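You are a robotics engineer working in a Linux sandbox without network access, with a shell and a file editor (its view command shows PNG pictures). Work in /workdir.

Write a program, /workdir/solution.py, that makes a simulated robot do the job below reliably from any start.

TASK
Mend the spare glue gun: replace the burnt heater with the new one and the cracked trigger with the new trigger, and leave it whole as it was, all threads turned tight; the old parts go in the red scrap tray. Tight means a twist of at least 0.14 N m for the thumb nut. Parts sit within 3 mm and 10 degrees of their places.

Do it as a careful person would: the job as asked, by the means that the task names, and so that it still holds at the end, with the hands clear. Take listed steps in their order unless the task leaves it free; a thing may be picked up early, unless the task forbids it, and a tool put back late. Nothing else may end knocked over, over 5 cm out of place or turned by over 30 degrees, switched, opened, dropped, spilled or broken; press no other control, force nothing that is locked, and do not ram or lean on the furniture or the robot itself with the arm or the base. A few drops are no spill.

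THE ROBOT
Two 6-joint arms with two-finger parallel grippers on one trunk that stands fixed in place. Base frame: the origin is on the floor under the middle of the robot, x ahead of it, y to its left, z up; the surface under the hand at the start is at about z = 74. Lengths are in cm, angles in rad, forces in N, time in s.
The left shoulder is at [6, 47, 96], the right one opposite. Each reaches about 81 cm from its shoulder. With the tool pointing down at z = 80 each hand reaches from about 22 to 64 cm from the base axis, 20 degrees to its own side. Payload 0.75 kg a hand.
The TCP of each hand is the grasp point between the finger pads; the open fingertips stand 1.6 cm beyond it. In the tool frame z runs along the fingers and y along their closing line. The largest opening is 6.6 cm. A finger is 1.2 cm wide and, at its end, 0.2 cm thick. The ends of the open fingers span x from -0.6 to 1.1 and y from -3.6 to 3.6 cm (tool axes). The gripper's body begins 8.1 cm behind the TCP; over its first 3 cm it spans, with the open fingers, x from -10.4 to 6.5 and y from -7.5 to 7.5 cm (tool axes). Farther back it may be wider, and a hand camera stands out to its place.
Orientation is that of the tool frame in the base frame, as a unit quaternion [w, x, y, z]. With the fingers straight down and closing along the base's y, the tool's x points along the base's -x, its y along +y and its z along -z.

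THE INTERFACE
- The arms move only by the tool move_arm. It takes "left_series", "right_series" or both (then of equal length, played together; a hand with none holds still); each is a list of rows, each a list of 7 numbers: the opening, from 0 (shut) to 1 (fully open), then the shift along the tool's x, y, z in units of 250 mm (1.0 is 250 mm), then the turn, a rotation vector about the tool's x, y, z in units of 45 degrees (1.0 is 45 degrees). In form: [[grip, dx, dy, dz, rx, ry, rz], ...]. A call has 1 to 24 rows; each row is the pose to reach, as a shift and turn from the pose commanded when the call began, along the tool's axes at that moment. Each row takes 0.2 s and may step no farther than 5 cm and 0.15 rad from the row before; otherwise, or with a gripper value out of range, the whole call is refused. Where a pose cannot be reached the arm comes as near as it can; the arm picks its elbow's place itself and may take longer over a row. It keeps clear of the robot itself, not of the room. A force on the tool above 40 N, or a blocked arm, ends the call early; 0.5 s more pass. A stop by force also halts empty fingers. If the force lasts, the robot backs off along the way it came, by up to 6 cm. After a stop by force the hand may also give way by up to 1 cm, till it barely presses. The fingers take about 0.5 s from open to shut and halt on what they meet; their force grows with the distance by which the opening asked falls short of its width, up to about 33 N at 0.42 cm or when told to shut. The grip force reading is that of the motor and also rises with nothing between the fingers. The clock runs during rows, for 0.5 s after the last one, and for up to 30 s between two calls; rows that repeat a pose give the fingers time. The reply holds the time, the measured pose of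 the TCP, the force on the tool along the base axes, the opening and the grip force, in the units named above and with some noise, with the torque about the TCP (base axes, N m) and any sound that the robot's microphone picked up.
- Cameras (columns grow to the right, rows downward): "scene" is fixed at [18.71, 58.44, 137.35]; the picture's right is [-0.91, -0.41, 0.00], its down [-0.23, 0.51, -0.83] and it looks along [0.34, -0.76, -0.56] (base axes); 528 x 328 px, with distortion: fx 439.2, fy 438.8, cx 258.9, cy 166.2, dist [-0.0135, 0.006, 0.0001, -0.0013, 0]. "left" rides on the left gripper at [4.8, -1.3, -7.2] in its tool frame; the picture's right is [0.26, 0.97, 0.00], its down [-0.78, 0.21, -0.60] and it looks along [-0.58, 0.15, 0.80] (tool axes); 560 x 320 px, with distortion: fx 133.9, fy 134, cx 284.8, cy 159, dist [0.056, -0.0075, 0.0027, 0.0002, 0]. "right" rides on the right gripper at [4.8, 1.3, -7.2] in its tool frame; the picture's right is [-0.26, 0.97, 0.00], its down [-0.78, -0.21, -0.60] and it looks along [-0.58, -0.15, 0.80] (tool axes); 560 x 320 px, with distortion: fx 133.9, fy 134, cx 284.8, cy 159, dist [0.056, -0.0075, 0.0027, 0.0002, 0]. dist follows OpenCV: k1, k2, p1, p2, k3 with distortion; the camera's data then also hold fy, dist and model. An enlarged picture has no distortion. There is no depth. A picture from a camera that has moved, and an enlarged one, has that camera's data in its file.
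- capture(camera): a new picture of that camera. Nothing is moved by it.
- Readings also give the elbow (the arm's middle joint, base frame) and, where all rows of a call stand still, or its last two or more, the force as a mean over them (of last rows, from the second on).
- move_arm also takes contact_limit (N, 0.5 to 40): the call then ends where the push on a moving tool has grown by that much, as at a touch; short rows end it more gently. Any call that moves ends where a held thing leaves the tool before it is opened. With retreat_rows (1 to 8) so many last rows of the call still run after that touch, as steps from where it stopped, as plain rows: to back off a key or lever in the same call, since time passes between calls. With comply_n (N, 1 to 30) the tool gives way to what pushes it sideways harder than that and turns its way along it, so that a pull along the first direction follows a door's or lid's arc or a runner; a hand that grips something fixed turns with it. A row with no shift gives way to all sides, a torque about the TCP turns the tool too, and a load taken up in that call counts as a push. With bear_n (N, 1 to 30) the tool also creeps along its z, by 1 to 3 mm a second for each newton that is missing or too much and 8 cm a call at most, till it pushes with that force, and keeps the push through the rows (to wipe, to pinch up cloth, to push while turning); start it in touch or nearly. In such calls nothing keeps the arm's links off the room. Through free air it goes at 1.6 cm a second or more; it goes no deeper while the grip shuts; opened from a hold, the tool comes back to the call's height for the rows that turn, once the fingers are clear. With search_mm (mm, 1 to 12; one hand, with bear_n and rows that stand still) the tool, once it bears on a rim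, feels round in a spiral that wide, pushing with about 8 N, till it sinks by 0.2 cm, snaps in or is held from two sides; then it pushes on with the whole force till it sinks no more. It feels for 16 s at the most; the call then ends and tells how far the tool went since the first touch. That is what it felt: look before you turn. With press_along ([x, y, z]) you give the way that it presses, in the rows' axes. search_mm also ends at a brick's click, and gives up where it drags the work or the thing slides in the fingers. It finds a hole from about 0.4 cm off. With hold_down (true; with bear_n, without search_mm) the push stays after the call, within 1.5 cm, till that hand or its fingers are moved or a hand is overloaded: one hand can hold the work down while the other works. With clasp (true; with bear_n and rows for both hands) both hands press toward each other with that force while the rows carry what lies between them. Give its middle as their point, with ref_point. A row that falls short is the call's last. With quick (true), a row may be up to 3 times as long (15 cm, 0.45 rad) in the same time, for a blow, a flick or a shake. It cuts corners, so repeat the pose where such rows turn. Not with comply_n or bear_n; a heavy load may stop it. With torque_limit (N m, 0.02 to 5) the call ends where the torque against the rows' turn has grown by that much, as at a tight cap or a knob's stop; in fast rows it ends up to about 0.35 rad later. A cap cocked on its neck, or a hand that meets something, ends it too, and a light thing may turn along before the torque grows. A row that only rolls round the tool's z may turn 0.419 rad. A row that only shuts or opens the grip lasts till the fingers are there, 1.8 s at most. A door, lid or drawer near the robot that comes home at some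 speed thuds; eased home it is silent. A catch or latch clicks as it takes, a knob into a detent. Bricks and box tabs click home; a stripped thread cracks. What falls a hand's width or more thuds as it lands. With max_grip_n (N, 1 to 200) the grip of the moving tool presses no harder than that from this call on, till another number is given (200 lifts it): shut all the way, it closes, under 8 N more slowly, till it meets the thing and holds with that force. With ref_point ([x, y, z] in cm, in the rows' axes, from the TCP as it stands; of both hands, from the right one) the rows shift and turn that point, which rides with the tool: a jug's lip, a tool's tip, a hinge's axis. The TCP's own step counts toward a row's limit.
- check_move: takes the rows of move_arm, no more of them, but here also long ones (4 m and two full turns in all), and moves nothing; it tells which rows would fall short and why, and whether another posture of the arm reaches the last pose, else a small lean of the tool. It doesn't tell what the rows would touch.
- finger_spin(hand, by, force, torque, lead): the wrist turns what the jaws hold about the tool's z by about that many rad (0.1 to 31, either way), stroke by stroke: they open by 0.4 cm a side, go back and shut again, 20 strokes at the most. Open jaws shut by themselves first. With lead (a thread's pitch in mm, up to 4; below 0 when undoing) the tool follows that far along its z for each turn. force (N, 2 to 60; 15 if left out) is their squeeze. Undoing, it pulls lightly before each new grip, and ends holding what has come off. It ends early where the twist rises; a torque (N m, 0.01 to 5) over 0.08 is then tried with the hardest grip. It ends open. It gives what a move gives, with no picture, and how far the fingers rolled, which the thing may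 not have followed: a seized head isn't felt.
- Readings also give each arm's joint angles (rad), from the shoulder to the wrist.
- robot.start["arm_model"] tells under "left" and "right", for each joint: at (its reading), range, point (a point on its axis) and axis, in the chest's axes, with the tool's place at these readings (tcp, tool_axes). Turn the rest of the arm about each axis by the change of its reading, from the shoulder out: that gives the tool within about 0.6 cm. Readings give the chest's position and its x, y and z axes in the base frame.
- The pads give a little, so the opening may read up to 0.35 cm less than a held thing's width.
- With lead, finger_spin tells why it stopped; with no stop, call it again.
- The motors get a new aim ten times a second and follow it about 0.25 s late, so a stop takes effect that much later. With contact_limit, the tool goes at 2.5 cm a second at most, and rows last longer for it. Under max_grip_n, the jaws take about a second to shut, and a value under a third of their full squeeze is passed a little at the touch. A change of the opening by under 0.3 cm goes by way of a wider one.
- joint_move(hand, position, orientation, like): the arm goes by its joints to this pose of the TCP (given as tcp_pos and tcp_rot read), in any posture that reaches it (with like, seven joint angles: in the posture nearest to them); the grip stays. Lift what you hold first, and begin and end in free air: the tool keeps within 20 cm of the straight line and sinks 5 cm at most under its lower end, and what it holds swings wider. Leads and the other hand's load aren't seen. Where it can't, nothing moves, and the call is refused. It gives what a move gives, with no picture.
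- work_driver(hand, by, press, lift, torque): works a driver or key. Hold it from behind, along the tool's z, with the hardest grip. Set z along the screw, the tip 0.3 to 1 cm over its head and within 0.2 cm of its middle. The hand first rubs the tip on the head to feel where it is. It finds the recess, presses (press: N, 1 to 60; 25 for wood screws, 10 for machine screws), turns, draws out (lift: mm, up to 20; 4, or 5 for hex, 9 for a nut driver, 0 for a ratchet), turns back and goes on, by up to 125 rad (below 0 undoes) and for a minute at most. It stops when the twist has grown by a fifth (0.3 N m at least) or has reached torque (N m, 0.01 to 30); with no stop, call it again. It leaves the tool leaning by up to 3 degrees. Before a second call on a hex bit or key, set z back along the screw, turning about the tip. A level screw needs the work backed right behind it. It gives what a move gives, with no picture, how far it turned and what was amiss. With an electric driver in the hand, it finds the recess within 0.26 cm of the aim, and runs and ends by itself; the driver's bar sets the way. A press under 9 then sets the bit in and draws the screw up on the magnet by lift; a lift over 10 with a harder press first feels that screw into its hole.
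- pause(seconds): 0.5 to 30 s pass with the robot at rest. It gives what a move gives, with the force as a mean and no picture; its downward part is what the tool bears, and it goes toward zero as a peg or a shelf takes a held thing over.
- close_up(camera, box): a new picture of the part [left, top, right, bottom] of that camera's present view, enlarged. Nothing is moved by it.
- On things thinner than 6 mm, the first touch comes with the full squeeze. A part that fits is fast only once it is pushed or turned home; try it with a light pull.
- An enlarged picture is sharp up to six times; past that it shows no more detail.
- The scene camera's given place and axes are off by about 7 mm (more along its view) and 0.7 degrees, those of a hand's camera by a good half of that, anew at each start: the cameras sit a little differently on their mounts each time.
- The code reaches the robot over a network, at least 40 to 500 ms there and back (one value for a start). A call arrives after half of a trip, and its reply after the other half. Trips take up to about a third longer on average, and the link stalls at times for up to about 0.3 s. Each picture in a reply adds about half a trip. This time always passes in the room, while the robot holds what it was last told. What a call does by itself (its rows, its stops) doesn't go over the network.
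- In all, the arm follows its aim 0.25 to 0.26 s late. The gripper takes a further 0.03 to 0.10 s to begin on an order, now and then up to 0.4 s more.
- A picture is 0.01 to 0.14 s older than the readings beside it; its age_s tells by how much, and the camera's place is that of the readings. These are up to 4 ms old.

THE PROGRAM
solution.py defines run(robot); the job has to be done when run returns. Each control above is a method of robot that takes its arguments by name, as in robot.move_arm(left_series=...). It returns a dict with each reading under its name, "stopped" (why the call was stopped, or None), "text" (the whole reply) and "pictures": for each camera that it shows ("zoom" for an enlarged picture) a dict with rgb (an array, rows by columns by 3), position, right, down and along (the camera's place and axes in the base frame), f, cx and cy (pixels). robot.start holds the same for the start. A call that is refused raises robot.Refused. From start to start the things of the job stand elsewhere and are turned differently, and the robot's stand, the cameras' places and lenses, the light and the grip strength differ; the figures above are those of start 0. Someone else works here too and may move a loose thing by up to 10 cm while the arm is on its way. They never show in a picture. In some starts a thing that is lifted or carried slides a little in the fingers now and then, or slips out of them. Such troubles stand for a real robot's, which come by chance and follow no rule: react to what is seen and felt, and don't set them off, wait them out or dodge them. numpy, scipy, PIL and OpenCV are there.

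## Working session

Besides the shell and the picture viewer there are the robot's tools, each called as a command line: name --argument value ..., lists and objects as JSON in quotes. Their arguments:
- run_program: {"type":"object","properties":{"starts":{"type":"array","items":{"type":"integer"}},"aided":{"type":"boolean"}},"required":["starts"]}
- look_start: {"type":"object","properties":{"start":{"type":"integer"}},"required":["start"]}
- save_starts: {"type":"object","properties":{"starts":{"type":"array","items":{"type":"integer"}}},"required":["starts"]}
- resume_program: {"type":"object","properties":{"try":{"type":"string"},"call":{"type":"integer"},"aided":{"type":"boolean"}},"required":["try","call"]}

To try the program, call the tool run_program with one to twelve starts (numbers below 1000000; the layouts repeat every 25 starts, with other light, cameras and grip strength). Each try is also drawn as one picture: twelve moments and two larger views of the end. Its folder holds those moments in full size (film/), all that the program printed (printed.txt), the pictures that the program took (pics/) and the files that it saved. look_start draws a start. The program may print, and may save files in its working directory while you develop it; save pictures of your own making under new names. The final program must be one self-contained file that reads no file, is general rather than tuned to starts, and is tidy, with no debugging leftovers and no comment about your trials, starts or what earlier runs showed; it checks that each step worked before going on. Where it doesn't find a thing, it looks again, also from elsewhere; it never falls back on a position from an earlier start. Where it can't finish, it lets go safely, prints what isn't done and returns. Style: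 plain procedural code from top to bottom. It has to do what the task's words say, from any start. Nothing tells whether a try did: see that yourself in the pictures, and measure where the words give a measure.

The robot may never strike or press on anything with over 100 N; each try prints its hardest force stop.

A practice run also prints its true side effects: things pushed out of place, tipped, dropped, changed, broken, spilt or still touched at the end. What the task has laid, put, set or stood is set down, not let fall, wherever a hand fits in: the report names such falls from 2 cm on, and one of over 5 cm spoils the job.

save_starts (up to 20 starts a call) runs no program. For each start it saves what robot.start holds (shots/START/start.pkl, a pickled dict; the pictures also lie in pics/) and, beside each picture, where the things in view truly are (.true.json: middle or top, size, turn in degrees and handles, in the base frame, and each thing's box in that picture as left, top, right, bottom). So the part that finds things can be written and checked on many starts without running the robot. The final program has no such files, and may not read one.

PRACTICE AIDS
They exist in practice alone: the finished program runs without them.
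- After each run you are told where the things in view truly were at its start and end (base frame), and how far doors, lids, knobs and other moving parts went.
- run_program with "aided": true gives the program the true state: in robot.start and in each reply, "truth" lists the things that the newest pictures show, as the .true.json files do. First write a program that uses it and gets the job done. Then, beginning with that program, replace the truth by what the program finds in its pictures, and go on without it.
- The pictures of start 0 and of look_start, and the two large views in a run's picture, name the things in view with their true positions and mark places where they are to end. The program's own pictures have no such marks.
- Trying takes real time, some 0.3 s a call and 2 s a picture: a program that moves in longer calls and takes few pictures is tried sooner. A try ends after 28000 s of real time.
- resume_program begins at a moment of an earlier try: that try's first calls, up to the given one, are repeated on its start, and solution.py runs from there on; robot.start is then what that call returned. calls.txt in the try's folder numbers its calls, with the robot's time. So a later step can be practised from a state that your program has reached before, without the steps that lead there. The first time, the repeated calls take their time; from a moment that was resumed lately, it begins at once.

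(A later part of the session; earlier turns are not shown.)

```bash
cd /workdir && wc -l src/*.py tools/*.py && cat src/a_geom.py src/b_fit.py
```

```text
   174 src/a_geom.py
   191 src/b_fit.py
    60 src/c_shapes.py
   361 src/d_arm.py
   264 src/e_see.py
   344 src/f_carry.py
   178 src/g_nuts.py
   123 src/h_job.py
    96 tools/ba.py
    20 tools/cal.py
    32 tools/common.py
    94 tools/dev.py
    35 tools/dev0.py
    14 tools/lay.py
    13 tools/lay2.py
    45 tools/m_body.py
    48 tools/m_cover.py
    48 tools/m_parts.py
    35 tools/m_parts2.py
     9 tools/mont.py
   113 tools/old_job.py
     7 tools/raw.py
    25 tools/sol_020.py
    20 tools/t_search.py
     7 tools/vl.py
    16 tools/vp.py
  2372 total
import cv2
import numpy as np
from scipy.optimize import least_squares
from scipy.spatial import cKDTree
from scipy.spatial.transform import Rotation

# ---------------------------------------------------------------- poses (4 x 4 matrices, cm)

inv = np.linalg.inv
norm = np.linalg.norm


def pose(p=(0, 0, 0), R=np.eye(3)):
    M = np.eye(4)
    M[:3, :3], M[:3, 3] = R, p
    return M


def rot(v):
    return cv2.Rodrigues(np.asarray(v, float))[0]


def rotvec(R):
    return Rotation.from_matrix(R[:3, :3]).as_rotvec()


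def flat(x=0.0, y=0.0, z=0.0, yaw=0.0):
    """A level pose; yaw is in degrees."""
    return pose((x, y, z), rot([0, 0, np.radians(yaw)]))


def yaw_of(M):
    return np.degrees(np.arctan2(M[1, 0] - M[0, 1], M[0, 0] + M[1, 1]))


def tilt_of(M):
    return np.degrees(np.arccos(np.clip(M[2, 2], -1, 1)))


def wrap(degrees):
    return (degrees + 180) % 360 - 180


def apply(M, points):
    return np.asarray(points, float) @ M[:3, :3].T + M[:3, 3]


def unit(v):
    return v / np.maximum(norm(v, axis=-1, keepdims=True), 1e-12)


def heading(degrees):
    return np.array([np.cos(np.radians(degrees)), np.sin(np.radians(degrees)), 0])


def raised(M, height):
    return pose((0, 0, height)) @ M


def about(point, R):
    """The turn R about a point."""
    point = np.asarray(point, float)
    return pose(point - R @ point, R)


# ---------------------------------------------------------------- shapes made of edges and faces

def ring(r, x=0.0, y=0.0, n=24):
    a = np.arange(n) * 2 * np.pi / n
    return np.c_[x + r * np.cos(a), y + r * np.sin(a)]


def arc(r, x, y, first, last, n):
    a = np.radians(np.linspace(first, last, n))
    return np.c_[x + r * np.cos(a), y + r * np.sin(a)]


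def rect(x0, x1, y0, y1):
    return np.array([[x0, y0], [x1, y0], [x1, y1], [x0, y1]], float)


def level(outline, z):
    return np.c_[np.asarray(outline, float), np.full(len(outline), float(z))]


def cross2(a, b):
    return a[..., 0] * b[..., 1] - a[..., 1] * b[..., 0]


def triangles_of(outline):
    """Index triples that tile an anticlockwise outline."""
    left, out = list(range(len(outline))), []
    while len(left) > 3:
        for k in range(len(left)):
            ear = [left[k - 1], left[k], left[(k + 1) % len(left)]]
            t, rest = outline[ear], outline[[i for i in left if i not in ear]]
            inside = np.all([cross2(t[(j + 1) % 3] - t[j], rest - t[j]) > 1e-9 for j in range(3)], 0)
            if cross2(t[1] - t[0], t[2] - t[1]) >= 0 and not inside.any():
                break
        out.append(ear)
        left.pop(k)
    return out + [left]


def loft(*levels, skip=()):
    """A solid through anticlockwise outlines, lowest first. The outlines in skip give no edges.

    An edge row holds both ends, the normals of its two faces and whether it is sharp;
    an edge that is not sharp shows only where it lies on the silhouette."""
    P = np.array(levels, float)
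    Q = np.roll(P, -1, 1)
    n = P.shape[1]
    side = unit(np.cross(Q[1:] - P[:-1], P[1:] - Q[:-1]))
    faces = np.concatenate([np.tile([0, 0, -1.0], (1, n, 1)), side, np.tile([0, 0, 1.0], (1, n, 1))])
    keep = [k for k in range(len(P)) if k not in skip]
    rims = np.concatenate([P, Q, faces[:-1], faces[1:]], 2)[keep].reshape(-1, 12)
    ribs = np.concatenate([P[:-1], P[1:], np.roll(side, 1, 1), side], 2).reshape(-1, 12)
    edges = np.vstack([rims, ribs])
    edges = np.c_[edges, (edges[:, 6:9] * edges[:, 9:12]).sum(1) < 0.8]
    tris = [np.stack([P[:-1], Q[:-1], Q[1:]], 2).reshape(-1, 3, 3), np.stack([P[:-1], Q[1:], P[1:]], 2).reshape(-1, 3, 3),
            P[-1][triangles_of(P[-1, :, :2])], P[0][triangles_of(P[0, :, :2])][:, ::-1]]
    return {"edges": edges, "tris": np.vstack(tris)}


def prism(outline, z0, z1, skip=()):
    return loft(level(outline, z0), level(outline, z1), skip=skip)


def lathe(profile, x=0.0, y=0.0, n=24, skip=()):
    return loft(*[level(ring(r, x, y, n), z) for r, z in profile], skip=skip)


def wall(line, thickness, height):
    """A wall to the left of an open line."""
    n = unit(np.diff(line, axis=0))[:, ::-1] * [-1, 1]
    a, b = np.vstack([n[:1], n]), np.vstack([n, n[-1:]])
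    inner = line + thickness * (a + b) / (1 + (a * b).sum(1, keepdims=True))
    return prism(np.vstack([line, inner[::-1]]), 0, height, skip=(0,))


def mark(outline, z):
    """A closed line on a level face."""
    P = level(outline, z)
    return {"edges": np.c_[P, np.roll(P, -1, 0), np.tile([0, 0, 1, 0, 0, 1, 1], (len(P), 1))], "tris": np.zeros((0, 3, 3))}


def moved(shape, M):
    e, R = shape["edges"], M[:3, :3]
    edges = np.c_[apply(M, e[:, :3]), apply(M, e[:, 3:6]), e[:, 6:9] @ R.T, e[:, 9:12] @ R.T, e[:, 12]]
    tris = apply(M, shape["tris"])
    return {"edges": edges, "tris": tris if np.linalg.det(R) > 0 else tris[:, ::-1]}


def join(*shapes):
    return {key: np.vstack([s[key] for s in shapes]) for key in ("edges", "tris")}


def bulk(shape):
    """A shape that only hides others."""
    return {"edges": shape["edges"][:0], "tris": shape["tris"]}


def dots_on(shape, spacing):
    """Points all over a shape's faces."""
    points = []
    for a, b, c in shape["tris"]:
        n = int(max(norm(b - a), norm(c - a), norm(c - b)) / spacing) + 1
        u, v = np.array([(i, j) for i in range(n + 1) for j in range(n + 1 - i)]).T[:, :, None] / n
        points.append(a + u * (b - a) + v * (c - a))
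    points = np.vstack(points)
    points = points[np.argsort(-points[:, 2], kind="stable")]
    return points[np.unique(np.round(points / spacing), axis=0, return_index=True)[1]]


# ---------------------------------------------------------------- fitting shapes to pictures

def pixels(pic, points):
    """Where points, given in the camera's axes, lie in a picture."""
    depth = np.maximum(points[..., 2], 0.05)
    x, y = points[..., 0] / depth, points[..., 1] / depth
    if "dist" in pic:
        k1, k2, p1, p2, k3 = pic["dist"]
        r = np.minimum(x * x + y * y, 6.0)
        s = 1 + k1 * r + k2 * r * r + k3 * r ** 3
        x, y = x * s + 2 * p1 * x * y + p2 * (r + 2 * x * x), y * s + p1 * (r + 2 * y * y) + 2 * p2 * x * y
    return np.stack([pic["f"] * x + pic["cx"], pic.get("fy", pic["f"]) * y + pic["cy"]], -1)


def in_picture(pic, uv, margin=3):
    h, w = pic["rgb"].shape[:2]
    return (uv[..., 0] > margin) & (uv[..., 0] < w - 1 - margin) & (uv[..., 1] > margin) & (uv[..., 1] < h - 1 - margin)


def sample(image, uv):
    uv = uv.astype(np.float32)
    return cv2.remap(image, uv[..., 0], uv[..., 1], cv2.INTER_LINEAR, borderMode=cv2.BORDER_REPLICATE)


def tones(pic):
    """The picture as lightness, red against green, and yellow against blue."""
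    if "tones" not in pic:
        rgb = cv2.GaussianBlur(pic["rgb"].astype(np.float32), (0, 0), 0.7)
        r, g, b = np.moveaxis(np.sqrt(rgb / 255 + 0.02), 2, 0)
        pic["tones"] = np.dstack([(r + g + b) / 3, 1.5 * (r - g), 0.5 * (r + g) - b])
    return pic["tones"]


def slopes(pic, stride):
    """How the tones change to the right and downward over so many pixels."""
    if ("slopes", stride) not in pic:
        smooth = cv2.GaussianBlur(tones(pic), (0, 0), 0.45 * stride)
        pic["slopes", stride] = [cv2.Sobel(smooth, cv2.CV_32F, *d) * (0.3 * stride) for d in ((1, 0), (0, 1))]
    return pic["slopes", stride]


def hidden(points, tris, slack=0.04):
    """Which points (camera's axes) lie behind one of the triangles."""
    a, b, c = tris[:, 0], tris[:, 1], tris[:, 2]
    normal = unit(np.cross(b - a, c - a))
    offset = (normal * a).sum(1)
    front = offset < -1e-6
    a, b, c, normal, offset = a[front], b[front], c[front], normal[front], offset[front]
    rays = points.astype(np.float32)
    covered = rays @ normal.T.astype(np.float32) < (offset - slack).astype(np.float32)
    for p, q in ((a, b), (b, c), (c, a)):
        covered &= rays @ unit(np.cross(q, p)).T.astype(np.float32) >= 0
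    return covered.any(1)


def edge_samples(pic, shape, M, blockers=(), spacing=5.0):
    """The visible edge points of a shape at pose M (camera's axes), as edge numbers and shares of their lengths."""
    e = moved(shape, M)["edges"]
    middle = (e[:, :3] + e[:, 3:6]) / 2
    f1, f2 = -(e[:, 6:9] * unit(middle)).sum(1), -(e[:, 9:12] * unit(middle)).sum(1)
    shows = np.where(e[:, 12] > 0, np.maximum(f1, f2) > 0.02, f1 * f2 < 0) & (np.minimum(e[:, 2], e[:, 5]) > 0.5)
    length = np.minimum(norm(pixels(pic, e[:, :3]) - pixels(pic, e[:, 3:6]), axis=1), 1500) * shows
    count = np.diff(np.r_[0, np.round(np.cumsum(length) / spacing)]).astype(int)
    index = np.repeat(np.arange(len(e)), count)
    share = (np.arange(len(index)) - np.repeat(np.cumsum(count) - count, count) + 0.5) / count[index]
    points = e[index, :3] + share[:, None] * (e[index, 3:6] - e[index, :3])
    seen = in_picture(pic, pixels(pic, points))
    index, share, points = index[seen], share[seen], points[seen]
    outward = unit(e[index, 6:9] + e[index, 9:12])
    seen = ~hidden(points + 0.015 * outward, np.vstack([apply(M, shape["tris"]), *blockers]))
    return index[seen], share[seen]


def edge_points(shape, index, share):
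    e = shape["edges"][index]
    return e[:, :3] + share[:, None] * (e[:, 3:6] - e[:, :3]), unit(e[:, 3:6] - e[:, :3])


def edge_normals(pic, M, points, along):
    uv = pixels(pic, apply(M, points))
    tangent = unit(pixels(pic, apply(M, points + 0.01 * along)) - uv)
    return uv, tangent[:, ::-1] * [-1, 1]


def edge_strength(pic, uv, normal, reach):
    """How sharply the picture changes across each edge point, at half-pixel steps to either side."""
    steps = np.arange(-2 * reach - 4, 2 * reach + 5) / 2
    line = uv[:, None] + steps[None, :, None] * normal[:, None]
    tangent = normal[:, None, ::-1] * [1, -1]
    profile = sum(sample(tones(pic), line + k * tangent) for k in (-2, -1, 0, 1, 2)) / 5
    slope = profile[:, 4:] - profile[:, :-4]
    return norm(slope, axis=2) * in_picture(pic, line[:, 2:-2], 1), steps[2:-2]


def edge_peaks(pic, uv, normal, reach, most=4):
    """The places and weights of the strongest picture edges across each edge point."""
    strength, steps = edge_strength(pic, uv, normal, reach)
    before, here, after = strength[:, :-2], strength[:, 1:-1], strength[:, 2:]
    peak = np.where((here > before) & (here >= after) & (before > 0) & (after > 0), here, 0)
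    place = steps[1:-1] + 0.25 * (before - after) / np.minimum(before - 2 * here + after, -1e-9)
    best = np.argsort(-peak, 1)[:, :most]
    peak, place = np.take_along_axis(peak, best, 1), np.take_along_axis(place, best, 1)
    weight = np.clip((peak - 0.008) / 0.04, 0, 1)
    return np.where(weight > 0, place, 99.0), weight


def nearest_peak(place, weight, shift, width):
    """For edge points that have shifted: the miss to the likeliest peak, and its robust weight."""
    miss = place - shift[:, None]
    vote = weight * np.exp(-0.5 * (miss / width) ** 2)
    best = vote.argmax(1)
    rows = np.arange(len(best))
    return miss[rows, best], vote[rows, best]


def nudged(M, x):
    return M @ pose(x[:3], rot(x[3:]))


def slid(pic, M, points, along, span, turn):
    """The level shift and turn of the frame M (camera's axes) that lays the edge points best on picture edges, and how well."""
    centre = points.mean(0)
    scale = pic["f"] / max(apply(M, centre)[2], 1.0)
    stride = max(round(span * scale / 9), 2)
    gx, gy = slopes(pic, stride)
    step = stride / scale
    grid = np.arange(-int(span / step), int(span / step) + 1) * step
    shifts = np.array([(x, y) for x in grid for y in grid])
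    size = np.percentile(norm(points - centre, axis=1), 90)
    count = int(min(np.radians(turn) * size / step, 12))
    best = (np.eye(4), -1)
    for angle in np.arange(-count, count + 1) * np.radians(turn) / max(count, 1):
        turned = about(centre, rot([0, 0, angle]))
        uv, normal = edge_normals(pic, M, apply(turned, points), along @ turned[:3, :3].T)
        dx, dy = [(pixels(pic, apply(M @ pose(d) @ turned, points)) - uv) * 10 for d in ((0.1, 0, 0), (0, 0.1, 0))]
        at = uv + shifts[:, :1, None] * dx + shifts[:, 1:, None] * dy
        normal = normal.astype(np.float32)
        across = norm(sample(gx, at) * normal[:, :1] + sample(gy, at) * normal[:, 1:], axis=2)
        score = (across / (across + 0.08) * in_picture(pic, at)).mean(1) * (1 - 0.08 * (shifts ** 2).sum(1) / span ** 2)
        if score.max() > best[1]:
            best = (pose((*shifts[score.argmax()], 0)) @ turned, score.max())
    return best


def rough_fit(pic, shape, M, span, turn, blockers, most=250):
    """The best pose within a level shift of span (cm) and turn (degrees) of M, and how well it suits."""
    V = inv(pic["pose"])
    points, along = edge_points(shape, *edge_samples(pic, shape, V @ M, blockers))
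    if len(points) < 12:
        return M, 0.0
    every = len(points) // most + 1
    shift, score = slid(pic, V, apply(M, points[::every]), along[::every] @ M[:3, :3].T, span, turn)
    return shift @ M, score


def blockers_in(pic, others):
    return [pic["fingers"]] + [apply(inv(pic["pose"]) @ M, shape["tris"]) for shape, M in others]


def fit(pics, shape, guess, spread, span=0.0, turn=0.0, others=(), reach=9):
    """The pose of a shape that suits the pictures best, and how well (0 to 1).

    spread: how far the guess may be off along and about its own axes (cm, degrees).
    span, turn: the range of a first level search. others: (shape, pose) pairs that may hide it."""
    sigma = np.r_[spread[:3], np.radians(spread[3:])]
    views, blockers = [inv(pic["pose"]) for pic in pics], [blockers_in(pic, others) for pic in pics]
    if span:
        guess = rough_fit(pics[0], shape, guess, span, turn, blockers[0])[0]
    M = guess
    for stage, (reach, width) in enumerate(((reach, 0.4 * reach), (5, 2.0), (3, 1.2), (3, 0.9))):
        if stage in (0, 2):
            seen = [edge_points(shape, *edge_samples(pic, shape, V @ M, b, 4.0)) for pic, V, b in zip(pics, views, blockers)]
            if sum(len(points) for points, _ in seen) < 12:
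                return guess, 0.0
        rows = []
        for pic, V, (points, along) in zip(pics, views, seen):
            if len(points):
                uv, normal = edge_normals(pic, V @ M, points, along)
                rates = [((pixels(pic, apply(V @ nudged(M, d), points)) - uv) * normal).sum(1) for d in np.eye(6) * 1e-5]
                rows.append((np.array(rates).T * 1e5, *edge_peaks(pic, uv, normal, reach)))
        J, place, weight = [np.vstack(column) for column in zip(*rows)]
        back = inv(M) @ guess
        back, x = np.r_[back[:3, 3], rotvec(back)], np.zeros(6)
        for k in range(8):
            miss, vote = nearest_peak(place, weight, J @ x, width * (1.6 if k < 3 else 1))
            trust = vote / (4 * width ** 2)
            x += np.linalg.solve(J.T @ (J * trust[:, None]) + np.diag(sigma ** -2), J.T @ (trust * miss) + (back - x) / sigma ** 2)
        M = nudged(M, x)
    return M, float(vote.mean())
```

```bash
cd /workdir && cat src/c_shapes.py src/d_arm.py
```

```text
# ---------------------------------------------------------------- the things' shapes (cm)
# The gun's own axes: x toward its rear, y toward its top, z up from the board.

TIP = 1.6
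PAD = 0.34
FINGER = loft(level([(-2.16, 0.55), (1.93, 0.55), (1.98, 2.51), (-2.16, 2.51)], -4.0), level(rect(-0.155, 0.835, 0, 0.18), TIP), skip=(0,))
FINGER_BULK = join(loft(level([(-2.26, 0.48), (2.02, 0.48), (2.07, 2.6), (-2.26, 2.6)], -4.0), level(rect(-0.21, 0.89, -0.05, 0.24), TIP + 0.05)),
                   moved(lathe([(0.85, 0.5), (0.85, 2.6)], 2.44, 4.75, n=12), pose(R=rot([-np.pi / 2, 0, 0]))))

OUTLINE = np.array([(-7.99, 4.06), (-5.96, 2.85), (-1.92, 2.85), (-0.94, 1.13), (2.1, 1.12), (3.64, -6.47), (4.46, -7.17), (7.44, -6.77),
                    (7.96, -5.85), (6.1, 2.8), (6.85, 2.85), (7.25, 3.55), (7.25, 6.3), (6.44, 7.08), (-5.96, 7.05), (-7.99, 5.83)])
STUDS = np.array([(0.75, 6.15), (5.45, -4.45)])
STUD = lathe([(0.25, 1.3), (0.25, 3.65), (0.17, 3.8)], n=16, skip=(0, 1))
BODY = join(prism(OUTLINE, 0, 0.3, skip=(1,)), wall(OUTLINE[:4], 0.31, 1.3), wall(np.vstack([(1.72, 1.13), OUTLINE[4:]]), 0.31, 1.3),
            *[join(lathe([(0.5, 0.3), (0.5, 1.3)], *stud, n=16, skip=(0,)), moved(STUD, pose((*stud, 0)))) for stud in STUDS])
COVER = join(prism(OUTLINE, 0, 1.6, skip=(0,)), mark(rect(-5.8, -0.93, 4.04, 5.9), 1.61), *[mark(ring(0.32, *stud), 1.61) for stud in STUDS])
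NUT = join(lathe([(0.99, 0.23), (0.978, 1.14)], n=32), mark(ring(0.906, n=32), 1.18), mark(ring(0.285), 1.15),
           bulk(lathe([(0.5, 0), (0.5, 0.23)], n=8)))
GUN = join(BODY, moved(COVER, pose((0, 0, 1.3))), *[moved(NUT, pose((*stud, 2.92))) for stud in STUDS])
FEEDER = prism(rect(-1.345, 1.345, -0.9, 0.9), 0, 1.32, skip=(0,))
LINK = join(prism(np.vstack([arc(0.65, 1.6, 0, -125, 125, 17), arc(0.65, -1.6, 0, 55, 305, 17)]), 0, 0.7),
            mark(ring(0.29, 1.6), 0.7), mark(ring(0.29, -1.6), 0.7))
TRIGGER_PIN = (1.72, 0.29)
TRIGGER = join(prism(np.vstack([arc(0.86, 0, 0, 42, 338, 22), arc(0.45, *TRIGGER_PIN, -80, 100, 9)]), 0, 1.32), mark(ring(0.334), 1.32),
               prism([(0.795, -0.79), (-0.8, -0.8), (-1.29, -5.06), (-0.88, -5.43), (-0.02, -5.13)], 0, 1.23),
               lathe([(0.21, 1.32), (0.21, 1.77), (0.14, 2.0)], *TRIGGER_PIN, n=12, skip=(0, 1)))
HEATER_AXIS = pose((0, 0, 1.01), rot([0, np.pi / 2, 0]))
HEATER = join(prism(rect(-1.88, 1.88, -0.972, 0.972), 0.04, 1.98), moved(lathe([(0.7, 1.88), (0.7, 3.555)], skip=(0,)), HEATER_AXIS),
              moved(lathe([(0.155, -5.83), (0.5, -4.6), (0.5, -1.88)], skip=(1, 2)), HEATER_AXIS))
TRAY_RIM = np.vstack([(6.5, 0.02), arc(1, 5.5, 5.25, 0, 90, 4), arc(1, -5.5, 5.25, 90, 180, 4), arc(1, -5.5, -5.25, 180, 270, 4),
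                      arc(1, 5.5, -5.25, 270, 360, 4), (6.5, 0)])
TRAY = join(wall(TRAY_RIM, 0.24, 2.5), bulk(prism(rect(-6, 6, -5.7, 5.7), 0, 0.4)))

# Flat room to put things down: its middle and half its size, in the gun's and in the tray's axes.
BOARD_ROOM = ((-0.8, -2.75, 0), (35.5, 14.5))
TRAY_ROOM = ((0, 0, 0.4), (5.4, 5.1))

# A kind of thing. colour and spot: what to look for, and where on it. turns, rolls: those about its z and x that leave it alike.
# grip: where the fingertips' middle goes, with the headings that the tool may take there and the width between the pads.
# entry: how far it has to be lifted to come clear of its seat in the gun.
KINDS = {
    "body": {"shape": BODY, "colour": "green", "spot": (1.7, 2.2, 2.9), "area": 100},
    "feeder": {"shape": FEEDER},
    "tray": {"shape": TRAY, "colour": "red", "spot": (0, 0, 1.5), "area": 160, "turns": (0, 180)},
    "cover": {"shape": COVER, "colour": "green", "spot": (1.7, 2.2, 1.6), "area": 90,
              "grip": (4.4, -0.5, 0.7), "headings": (101.5, -78.5), "width": 4.3, "entry": 2.55},
    "nut": {"shape": NUT, "colour": "brass", "spot": (0, 0, 0.9), "area": 3.5, "turns": range(0, 360, 30), "rolls": (0, 180),
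            "grip": (0, 0, 0.35), "headings": range(0, 360, 30), "width": 2.0, "entry": 0.45},
    "link": {"shape": LINK, "colour": "dark", "spot": (0, 0, 0.6), "area": 5, "turns": (0, 180), "rolls": (0, 180),
             "grip": (0, 0, 0.13), "headings": (0, 180), "width": 1.1, "entry": 0.55},
    "heater": {"shape": HEATER, "colour": "red", "spot": (2.7, 0, 1.2), "area": 2.4, "rolls": (0, 90, 180, 270),
               "grip": (-0.1, 0, 1.17), "headings": (0, 180), "width": 2.0, "entry": 1.0},
    "trigger": {"shape": TRIGGER, "colour": "orange", "spot": (0, -1.8, 1.1), "area": 10,
                "grip": (-0.25, -2.3, 0.5), "headings": (-99, 81), "width": 1.42, "entry": 1.5},
}

# Where the parts sit in the gun.
NUT_TIGHT, NUT_FREE = 2.92, 3.42
SEATS = {"cover": flat(z=1.3), "feeder": flat(4.2, 4.95, 0.33), "link": flat(3.2, 3.75, 1.82, 49), "heater": flat(-4.01, 4.96, 0.3),
         "trigger": flat(0.44, 2.25, 0.35)}
# ---------------------------------------------------------------- arms

JOINTS = [0, 1, 3, 4, 5, 6]
FULL_OPENING = 6.64
DOWN = np.diag([-1.0, 1.0, -1.0])
# Friction: by how much each joint's aim must lead it (rad) to turn it down and up its range, and the least turn worth asking for.
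LEAD = np.array([[-0.0027, -0.042, -0.012, -0.003, -0.0055, -0.004], [0.0027, -0.0075, 0.001, 0.003, 0.002, 0.004]])
LEAST_TURN = np.array([0.0005, 0.001, 0.0025, 0.0015, 0.0015, 0.004])
# The upward force that a hand reads when it has come down on something.
TOUCH = 4.5


class Trouble(Exception):
    """A step that could not be done."""


class Setback(Exception):
    """A try that went wrong and may be repeated."""


def square(axes):
    u, _, v = np.linalg.svd(np.array(axes, float).T)
    return u @ v


def new_hand(robot, name):
    """All that is known of one hand. Its joints and its pose are the readings, corrected by what the pictures show."""
    model, chest = robot.start["arm_model"][name], pose(robot.start["chest position"], square(robot.start["chest axes"]))
    hand = {"robot": robot, "name": name, "side": 1 if name == "left" else -1, "drift": np.zeros(6), "grip": 1.0, "sent grip": 1.0,
            "zero": np.array(model["at"])[JOINTS], "range": np.array(model["range"])[JOINTS],
            "axes": unit(np.array(model["axis"])[JOINTS]) @ chest[:3, :3].T, "points": apply(chest, np.array(model["point"])[JOINTS]),
            "home": chest @ pose(model["tcp"], square(model["tool_axes"])), "way": np.zeros(6),
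            "offsets": np.zeros(6), "base": np.eye(4), "trued": False, "resting": False, "holds": None}
    note(hand, robot.start)
    hand["aim"] = hand["read"]
    hand["lens"] = robot.start["pictures"][name]
    hand["mount"] = inv(hand["read"]) @ pose(hand["lens"]["position"], square([hand["lens"][axis] for axis in ("right", "down", "along")]))
    return hand


def locate(hand, read):
    q = inverse(hand, hand["base"] @ read, hand["angles"])
    hand["read"], hand["joints"] = read, (hand["angles"] if q is None else q) + hand["offsets"]
    hand["at"] = forward(hand, hand["joints"])[0]


def note(hand, reply):
    name = hand["name"]
    w, x, y, z = reply[name + "_tcp_rot"]
    hand["angles"] = np.array(reply[name + "_joint angles"])[JOINTS]
    hand["opening"], hand["push"] = reply[name + "_opening"], reply[name + "_contact_force"][2]
    locate(hand, pose(reply[name + "_tcp_pos"], Rotation.from_quat([x, y, z, w]).as_matrix()))
    if reply["stopped"]:
        hand["aim"] = hand["read"]
    thing = hand["holds"]
    if thing:
        thing["pose"] = hand["at"] @ thing["held"]
        if hand["opening"] < 0.55 * thing["width"] or "left the tool" in (reply["stopped"] or ""):
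            hand["holds"], thing["lost"] = None, True
            raise Setback("the %s slipped out of the fingers" % thing["name"])
    return reply


def forward(hand, q):
    """The tool's pose at these joint angles, and its rates of change with them."""
    M, lines = hand["base"], []
    for axis, point, turn in zip(hand["axes"], hand["points"], q - hand["zero"]):
        lines.append((M[:3, :3] @ axis, M[:3, :3] @ point + M[:3, 3]))
        M = M @ about(point, rot(axis * turn))
    M = M @ hand["home"]
    axes, points = np.array(lines).transpose(1, 0, 2)
    return M, np.c_[np.cross(axes, M[:3, 3] - points), axes].T


def ways(turns, share=1.0):
    return np.sign(turns) * (np.abs(turns) > share * LEAST_TURN)


def lead(hand, way):
    return hand["drift"] + LEAD.mean(0) + way * (LEAD[1] - LEAD[0]) / 2


def aim_for(hand, q, way):
    """The pose to command so that the joints, turning these ways (-1, 0 or 1), come to rest at q."""
    return inv(hand["base"]) @ forward(hand, q - hand["offsets"] + lead(hand, way))[0]


def inverse(hand, target, q):
    """The joint angles near q that reach a pose, or None."""
    for _ in range(25):
        M, J = forward(hand, q)
        miss = np.r_[target[:3, 3] - M[:3, 3], rotvec(target[:3, :3] @ M[:3, :3].T)]
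        if np.abs(miss).max() < 1e-4:
            return q
        step = np.linalg.lstsq(J, miss, rcond=None)[0]
        q = q + step * min(1.0, 0.6 / np.abs(step).max())
        q[2] = max(q[2], 0.25)
    return None


def turn_between(a, b, axis):
    """The turn about an axis that takes a toward b."""
    across = axis[[1, 2, 0]] * a[[2, 0, 1]] - axis[[2, 0, 1]] * a[[1, 2, 0]]
    return np.arctan2(across @ b, a @ b - (a @ axis) * (b @ axis))


def posture(hand, target):
    """The usual joint angles (elbow up, forearm unrolled) for a pose, or None where it is out of reach."""
    axes, (shoulder, elbow, wrist) = hand["axes"], hand["points"][[1, 2, 4]]
    change = inv(hand["base"]) @ target @ inv(hand["home"])
    upper, fore, reach = elbow - shoulder, wrist - elbow, apply(change, wrist) - shoulder
    bend = (reach @ reach - upper @ upper - fore @ fore) / (2 * norm(upper) * norm(fore))
    if abs(bend) > 0.98:
        return None
    turns = np.zeros(6)
    turns[0] = turn_between(upper + fore, reach, axes[0])
    bent = turn_between(upper, fore, axes[2])
    turns[2] = np.sign(bent) * np.arccos(bend) - bent
    swing, bending = rot(axes[0] * turns[0]), rot(axes[2] * turns[2])
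    turns[1] = turn_between(upper + bending @ fore, swing.T @ reach, axes[1])
    rest = (swing @ rot(axes[1] * turns[1]) @ bending).T @ change[:3, :3]
    bent = turn_between(axes[3], axes[5], axes[4])
    turns[4] = np.sign(bent) * np.arccos(np.clip(axes[3] @ rest @ axes[5], -1, 1)) - bent
    bending = rot(axes[4] * turns[4])
    turns[3] = turn_between(bending @ axes[5], rest @ axes[5], axes[3])
    turns[5] = turn_between(axes[4], (rot(axes[3] * turns[3]) @ bending).T @ rest @ axes[4], axes[5])
    return (hand["zero"] + turns + np.pi) % (2 * np.pi) - np.pi


def margin(hand, target):
    """How far (rad) the joints are from the ends of their useful ranges at a pose; below 0 if out of reach."""
    q = posture(hand, target)
    if q is None:
        return -1.0
    (low, high), q = hand["range"].T, q - hand["offsets"]
    return min((high - q).min() - 0.05, (q - low).min() - 0.05, (q[2] - 0.45) / 2, (q[4] - 0.3) / 2, 1.3 - abs(q[3]))


def between(A, B, share):
    return pose(A[:3, 3] + share * (B[:3, 3] - A[:3, 3]), A[:3, :3] @ rot(share * rotvec(inv(A) @ B)))


def play(hand, aims, **options):
    """Sends a list of aims, one a row. Returns the last reply."""
    last = hand["aim"]
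    steps, hand["sent grip"] = [last] if hand["grip"] != hand["sent grip"] or not aims else [], hand["grip"]
    for aim in aims:
        D = inv(last) @ aim
        only_rolls = norm(D[:3, 3]) + norm(D[:2, 2]) < 1e-6
        count = int(max(norm(D[:3, 3]) / 4.8, norm(rotvec(D)) / (0.41 if only_rolls else 0.145))) + 1
        steps += [between(last, aim, (k + 1) / count) for k in range(count)]
        last = aim
    for first in range(0, len(steps), 24):
        shifts = [inv(hand["aim"]) @ aim for aim in steps[first:first + 24]]
        rows = [[float(v) for v in (hand["grip"], *D[:3, 3] / 25, *rotvec(D) / (np.pi / 4))] for D in shifts]
        hand["aim"] = steps[first:first + 24][-1]
        reply = note(hand, hand["robot"].move_arm(**{hand["name"] + "_series": rows}, **options))
        if reply["stopped"]:
            break
    return reply


def follow(hand, poses, bearing_down=False, **options):
    """Moves the tool through poses, each joint's aim leading it by its friction. Bearing down, the shoulder never lifts."""
    path = [hand["joints"]]
    for M in poses:
        path.append(inverse(hand, M, path[-1]))
        if path[-1] is None:
            raise Setback("a place is out of the %s hand's reach" % hand["name"])
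    aims = []
    for before, q in zip(path, path[1:]):
        way = ways(q - before, 1 / len(poses))
        way[1] = max(way[1], 0.5) if bearing_down else way[1]
        if not aims and way[1] != hand["way"][1]:
            aims.append(aim_for(hand, before, 0.8 * way))
        aims.append(aim_for(hand, q, way))
    reply = play(hand, aims + aims[-1:], **options)
    hand["way"] = way
    return reply


def move(hand, target, step=3.0, **options):
    """Moves the tool in a straight line to a pose."""
    D = inv(hand["at"]) @ target
    count = int(max(norm(D[:3, 3]) / step, norm(rotvec(D)) / 0.13)) + 1
    return follow(hand, [between(hand["at"], target, (k + 1) / count) for k in range(count)], **options)


def learn(hand, before, aimed):
    """Corrects the leads by those that the joints show after a move through free air."""
    shown, way = aimed - hand["joints"], ways(hand["joints"] - before, 1.5)
    expected = np.where(way != 0, lead(hand, way), np.clip(shown, lead(hand, -1), lead(hand, 1)))
    hand["drift"] = np.clip(hand["drift"] + 0.5 * np.clip(shown - expected, -0.016, 0.016), -0.03, 0.03)


def aim_joints(hand, q, way, free):
    before, aimed, aim = hand["joints"], q + lead(hand, way), aim_for(hand, q, way)
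    x, y, z, w = Rotation.from_matrix(aim[:3, :3]).as_quat()
    like = np.insert(aimed - hand["offsets"], 2, 0)
    hand["way"] = way
    try:
        reply = hand["robot"].joint_move(hand=hand["name"], position=aim[:3, 3].tolist(), orientation=[w, x, y, z], like=like.tolist())
    except hand["robot"].Refused:
        return play(hand, [aim, aim])
    hand["aim"] = aim
    note(hand, reply)
    if free and not reply["stopped"] and hand["push"] < TOUCH:
        learn(hand, before, aimed)
    return reply


def glide(hand, target, free=True, straight=False):
    """A short, exact move. A straight one first takes up the shoulder's friction; a free one teaches the leads."""
    goal = inverse(hand, target, hand["joints"])
    if goal is None:
        raise Setback("a place is out of the %s hand's reach" % hand["name"])
    way = ways(goal - hand["joints"])
    if straight and way[1] and way[1] != hand["way"][1]:
        aim_joints(hand, hand["joints"], 0.7 * way * (np.arange(6) == 1), False)
    return aim_joints(hand, goal, way, free)


def miss_of(hand, target):
    """How far the fingertips are beside, and above, where they would be with the tool at a pose."""
    miss = apply(hand["at"], (0, 0, TIP)) - apply(target, (0, 0, TIP))
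    return norm(miss[:2]), miss[2]


def settle(hand, target, beside, above, tries):
    """Glides until the readings show a pose within these limits. Returns whether they do."""
    for attempt in range(tries + 1):
        miss = miss_of(hand, target)
        if miss[0] < beside and abs(miss[1]) < above and norm(rotvec(inv(hand["at"]) @ target)) < 0.012 + 0.1 * beside:
            return True
        if attempt == tries or (attempt and hand["push"] > 2 * TOUCH):
            return False
        glide(hand, target)


def lowest(hand, M):
    """The height of the lowest point of the fingertips and of what they hold, with the tool at M."""
    tips = level(rect(-0.2, 0.9, -hand["opening"] / 2, hand["opening"] / 2), TIP)
    points = np.vstack([tips, apply(hand["holds"]["held"], hand["holds"]["dots"])]) if hand["holds"] else tips
    return apply(M, points)[:, 2].min()


def at_height(hand, M, height):
    """The pose M, raised if need be so that nothing of the hand or its load is below a height."""
    return raised(M, max(0.0, height - lowest(hand, M)))


def travel(hand, target):
    """Goes to a pose through free air, the joints turning evenly and the lowest point rising or sinking evenly."""
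    goal = posture(hand, target)
    goal = None if goal is None else inverse(hand, target, goal)
    if goal is None:
        raise Setback("a place is out of the %s hand's reach" % hand["name"])
    start, aims, hand["drift"] = hand["joints"].copy(), [], 0.5 * hand["drift"]
    heights = lowest(hand, hand["at"]), lowest(hand, target)
    roll = np.degrees(goal[5] - start[5] - goal[0] + start[0])
    if abs(roll) > 30 and abs(start[5] + np.radians(roll)) < 3.0 and tilt_of(hand["at"]) > (178 if hand["holds"] else 168):
        count = int(abs(roll) / 23) + 1
        aims = [hand["aim"] @ flat(yaw=roll * (k + 1) / count) for k in range(count)]
        start[5] += np.radians(roll)
    D = inv(forward(hand, start)[0]) @ target
    count = int(max(norm(D[:3, 3]) / 4.0, norm(rotvec(D)) / 0.125, abs(goal[5] - start[5]) / 0.3)) + 1
    before = start
    for share in np.arange(1, count + 1) / count:
        q = start + (goal - start) * share
        M = forward(hand, q)[0]
        even = inverse(hand, raised(M, heights[0] + share * (heights[1] - heights[0]) - lowest(hand, M)), q)
        q = q if even is None else even
        way, before = ways(q - before, 1 / count), q
        aims.append(aim_for(hand, q, way))
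    reply = play(hand, aims + aims[-1:])
    hand["way"] = way
    if reply["stopped"]:
        raise Setback("the %s hand was stopped on its way" % hand["name"])


def ask_opening(hand, width):
    """The fingers go to this opening before the next move."""
    hand["grip"] = float(np.clip(width / FULL_OPENING, 0, 1))


def set_opening(hand, width, **options):
    ask_opening(hand, width)
    return play(hand, [], **options)


def tool_down(yaw, lean=0.0, toward=0.0):
    """The tool's axes, pointing down with the camera on the side opposite to yaw, and leaning in a direction (degrees)."""
    a = np.radians(toward)
    return rot(np.radians(lean) * np.array([np.sin(a), -np.cos(a), 0])) @ rot([0, 0, np.radians(yaw)]) @ DOWN


def distance(hand, point):
    return norm(np.asarray(point)[:2] - hand["points"][1, :2])


def bearing(hand, point):
    d = np.asarray(point)[:2] - hand["points"][1, :2]
    return np.degrees(np.arctan2(d[1], d[0]))


# ---------------------------------------------------------------- hand cameras

def finger_triangles(opening):
    return np.vstack([moved(FINGER_BULK, pose((0, s * opening / 2, 0), np.diag([1, s, 1.0])))["tris"] for s in (1, -1)])


def placed(hand, pic):
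    """Adds to a picture of a hand camera where the tool, the camera and the fingers are."""
    pic["tool"], pic["pose"] = hand["at"], hand["at"] @ hand["mount"]
    pic["fingers"] = apply(inv(hand["mount"]), finger_triangles(hand["opening"]))
    return pic


def close_view(hand, points):
    """An enlarged picture that just holds these points."""
    height, width = hand["lens"]["rgb"].shape[:2]
    uv = pixels(hand["lens"], apply(inv(hand["at"] @ hand["mount"]), points))
    low, high = np.clip(uv.min(0), 0, (width, height)), np.clip(uv.max(0), 0, (width, height))
    half = np.array([width, height]) / 2 * np.clip(((high - low) / (width, height)).max(), 1 / 6, 0.7)
    middle = np.clip((low + high) / 2, half, (width, height) - half)
    box = [int(round(v)) for v in (*(middle - half), *(middle + half))]
    return placed(hand, hand["robot"].close_up(camera=hand["name"], box=box)["pictures"]["zoom"])


def around(point, radius):
    return np.asarray(point) + radius * np.vstack([np.eye(3), -np.eye(3)])


def find_mount(hand):
    """Finds where the camera truly sits, from the open fingers in its picture."""
    pair = join(*[moved(FINGER, pose((0, s * hand["opening"] / 2, 0), np.diag([1, s, 1.0]))) for s in (1, -1)])
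    pic = close_view(hand, apply(hand["at"], [(x, y, z) for x in (-1.5, 1.5) for y in (-4.6, 4.6) for z in (0, 2.4)]))
    pic["fingers"] = pic["fingers"][:0]
    tries = [fit([pic], pair, pic["tool"] @ pose((0, 0, z)), (0.6, 0.6, 0.6, 0.3, 0.3, 0.3), span=1.2, reach=16) for z in (-0.3, 0.4, 1.1)]
    tool, score = max(tries, key=lambda t: t[1])
    if score > 0.55:
        hand["mount"] = inv(tool) @ pic["pose"]
    return score > 0.55


def true_up(hand, views, guess, height):
    """Finds the joints' offsets and the camera's place from views (joint angles, pose in the camera's axes) of a level thing near a height.

    Returns the thing's pose and how far the views still disagree (cm)."""
    def misses(x):
        thing, mount = inv(flat(*x[12:])), nudged(np.eye(4), x[6:12]) @ hand["mount"]
        gaps = [thing @ forward(hand, q + x[:6])[0] @ mount @ seen for q, seen in views]
        gaps = [np.r_[D[:3, 3] / 0.04, rotvec(D) / 0.003] for D in gaps]
        return np.r_[np.concatenate(gaps), x[:6] / [0.002, 0.05, 0.05, 0.05, 0.05, 0.05], x[6:12] / [0.05, 0.03, 0.15, 0.005, 0.005, 0.005],
                     (x[14] - height) / 0.15]

    result = least_squares(misses, np.r_[np.zeros(12), guess[:3, 3], yaw_of(guess)], x_scale="jac", loss="soft_l1", f_scale=2.0)
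    hand["offsets"] = hand["offsets"] + result.x[:6]
    hand["mount"] = nudged(np.eye(4), result.x[6:12]) @ hand["mount"]
    locate(hand, hand["read"])
    return flat(*result.x[12:]), 0.04 * np.sqrt(np.mean(result.fun[:6 * len(views)] ** 2))
```

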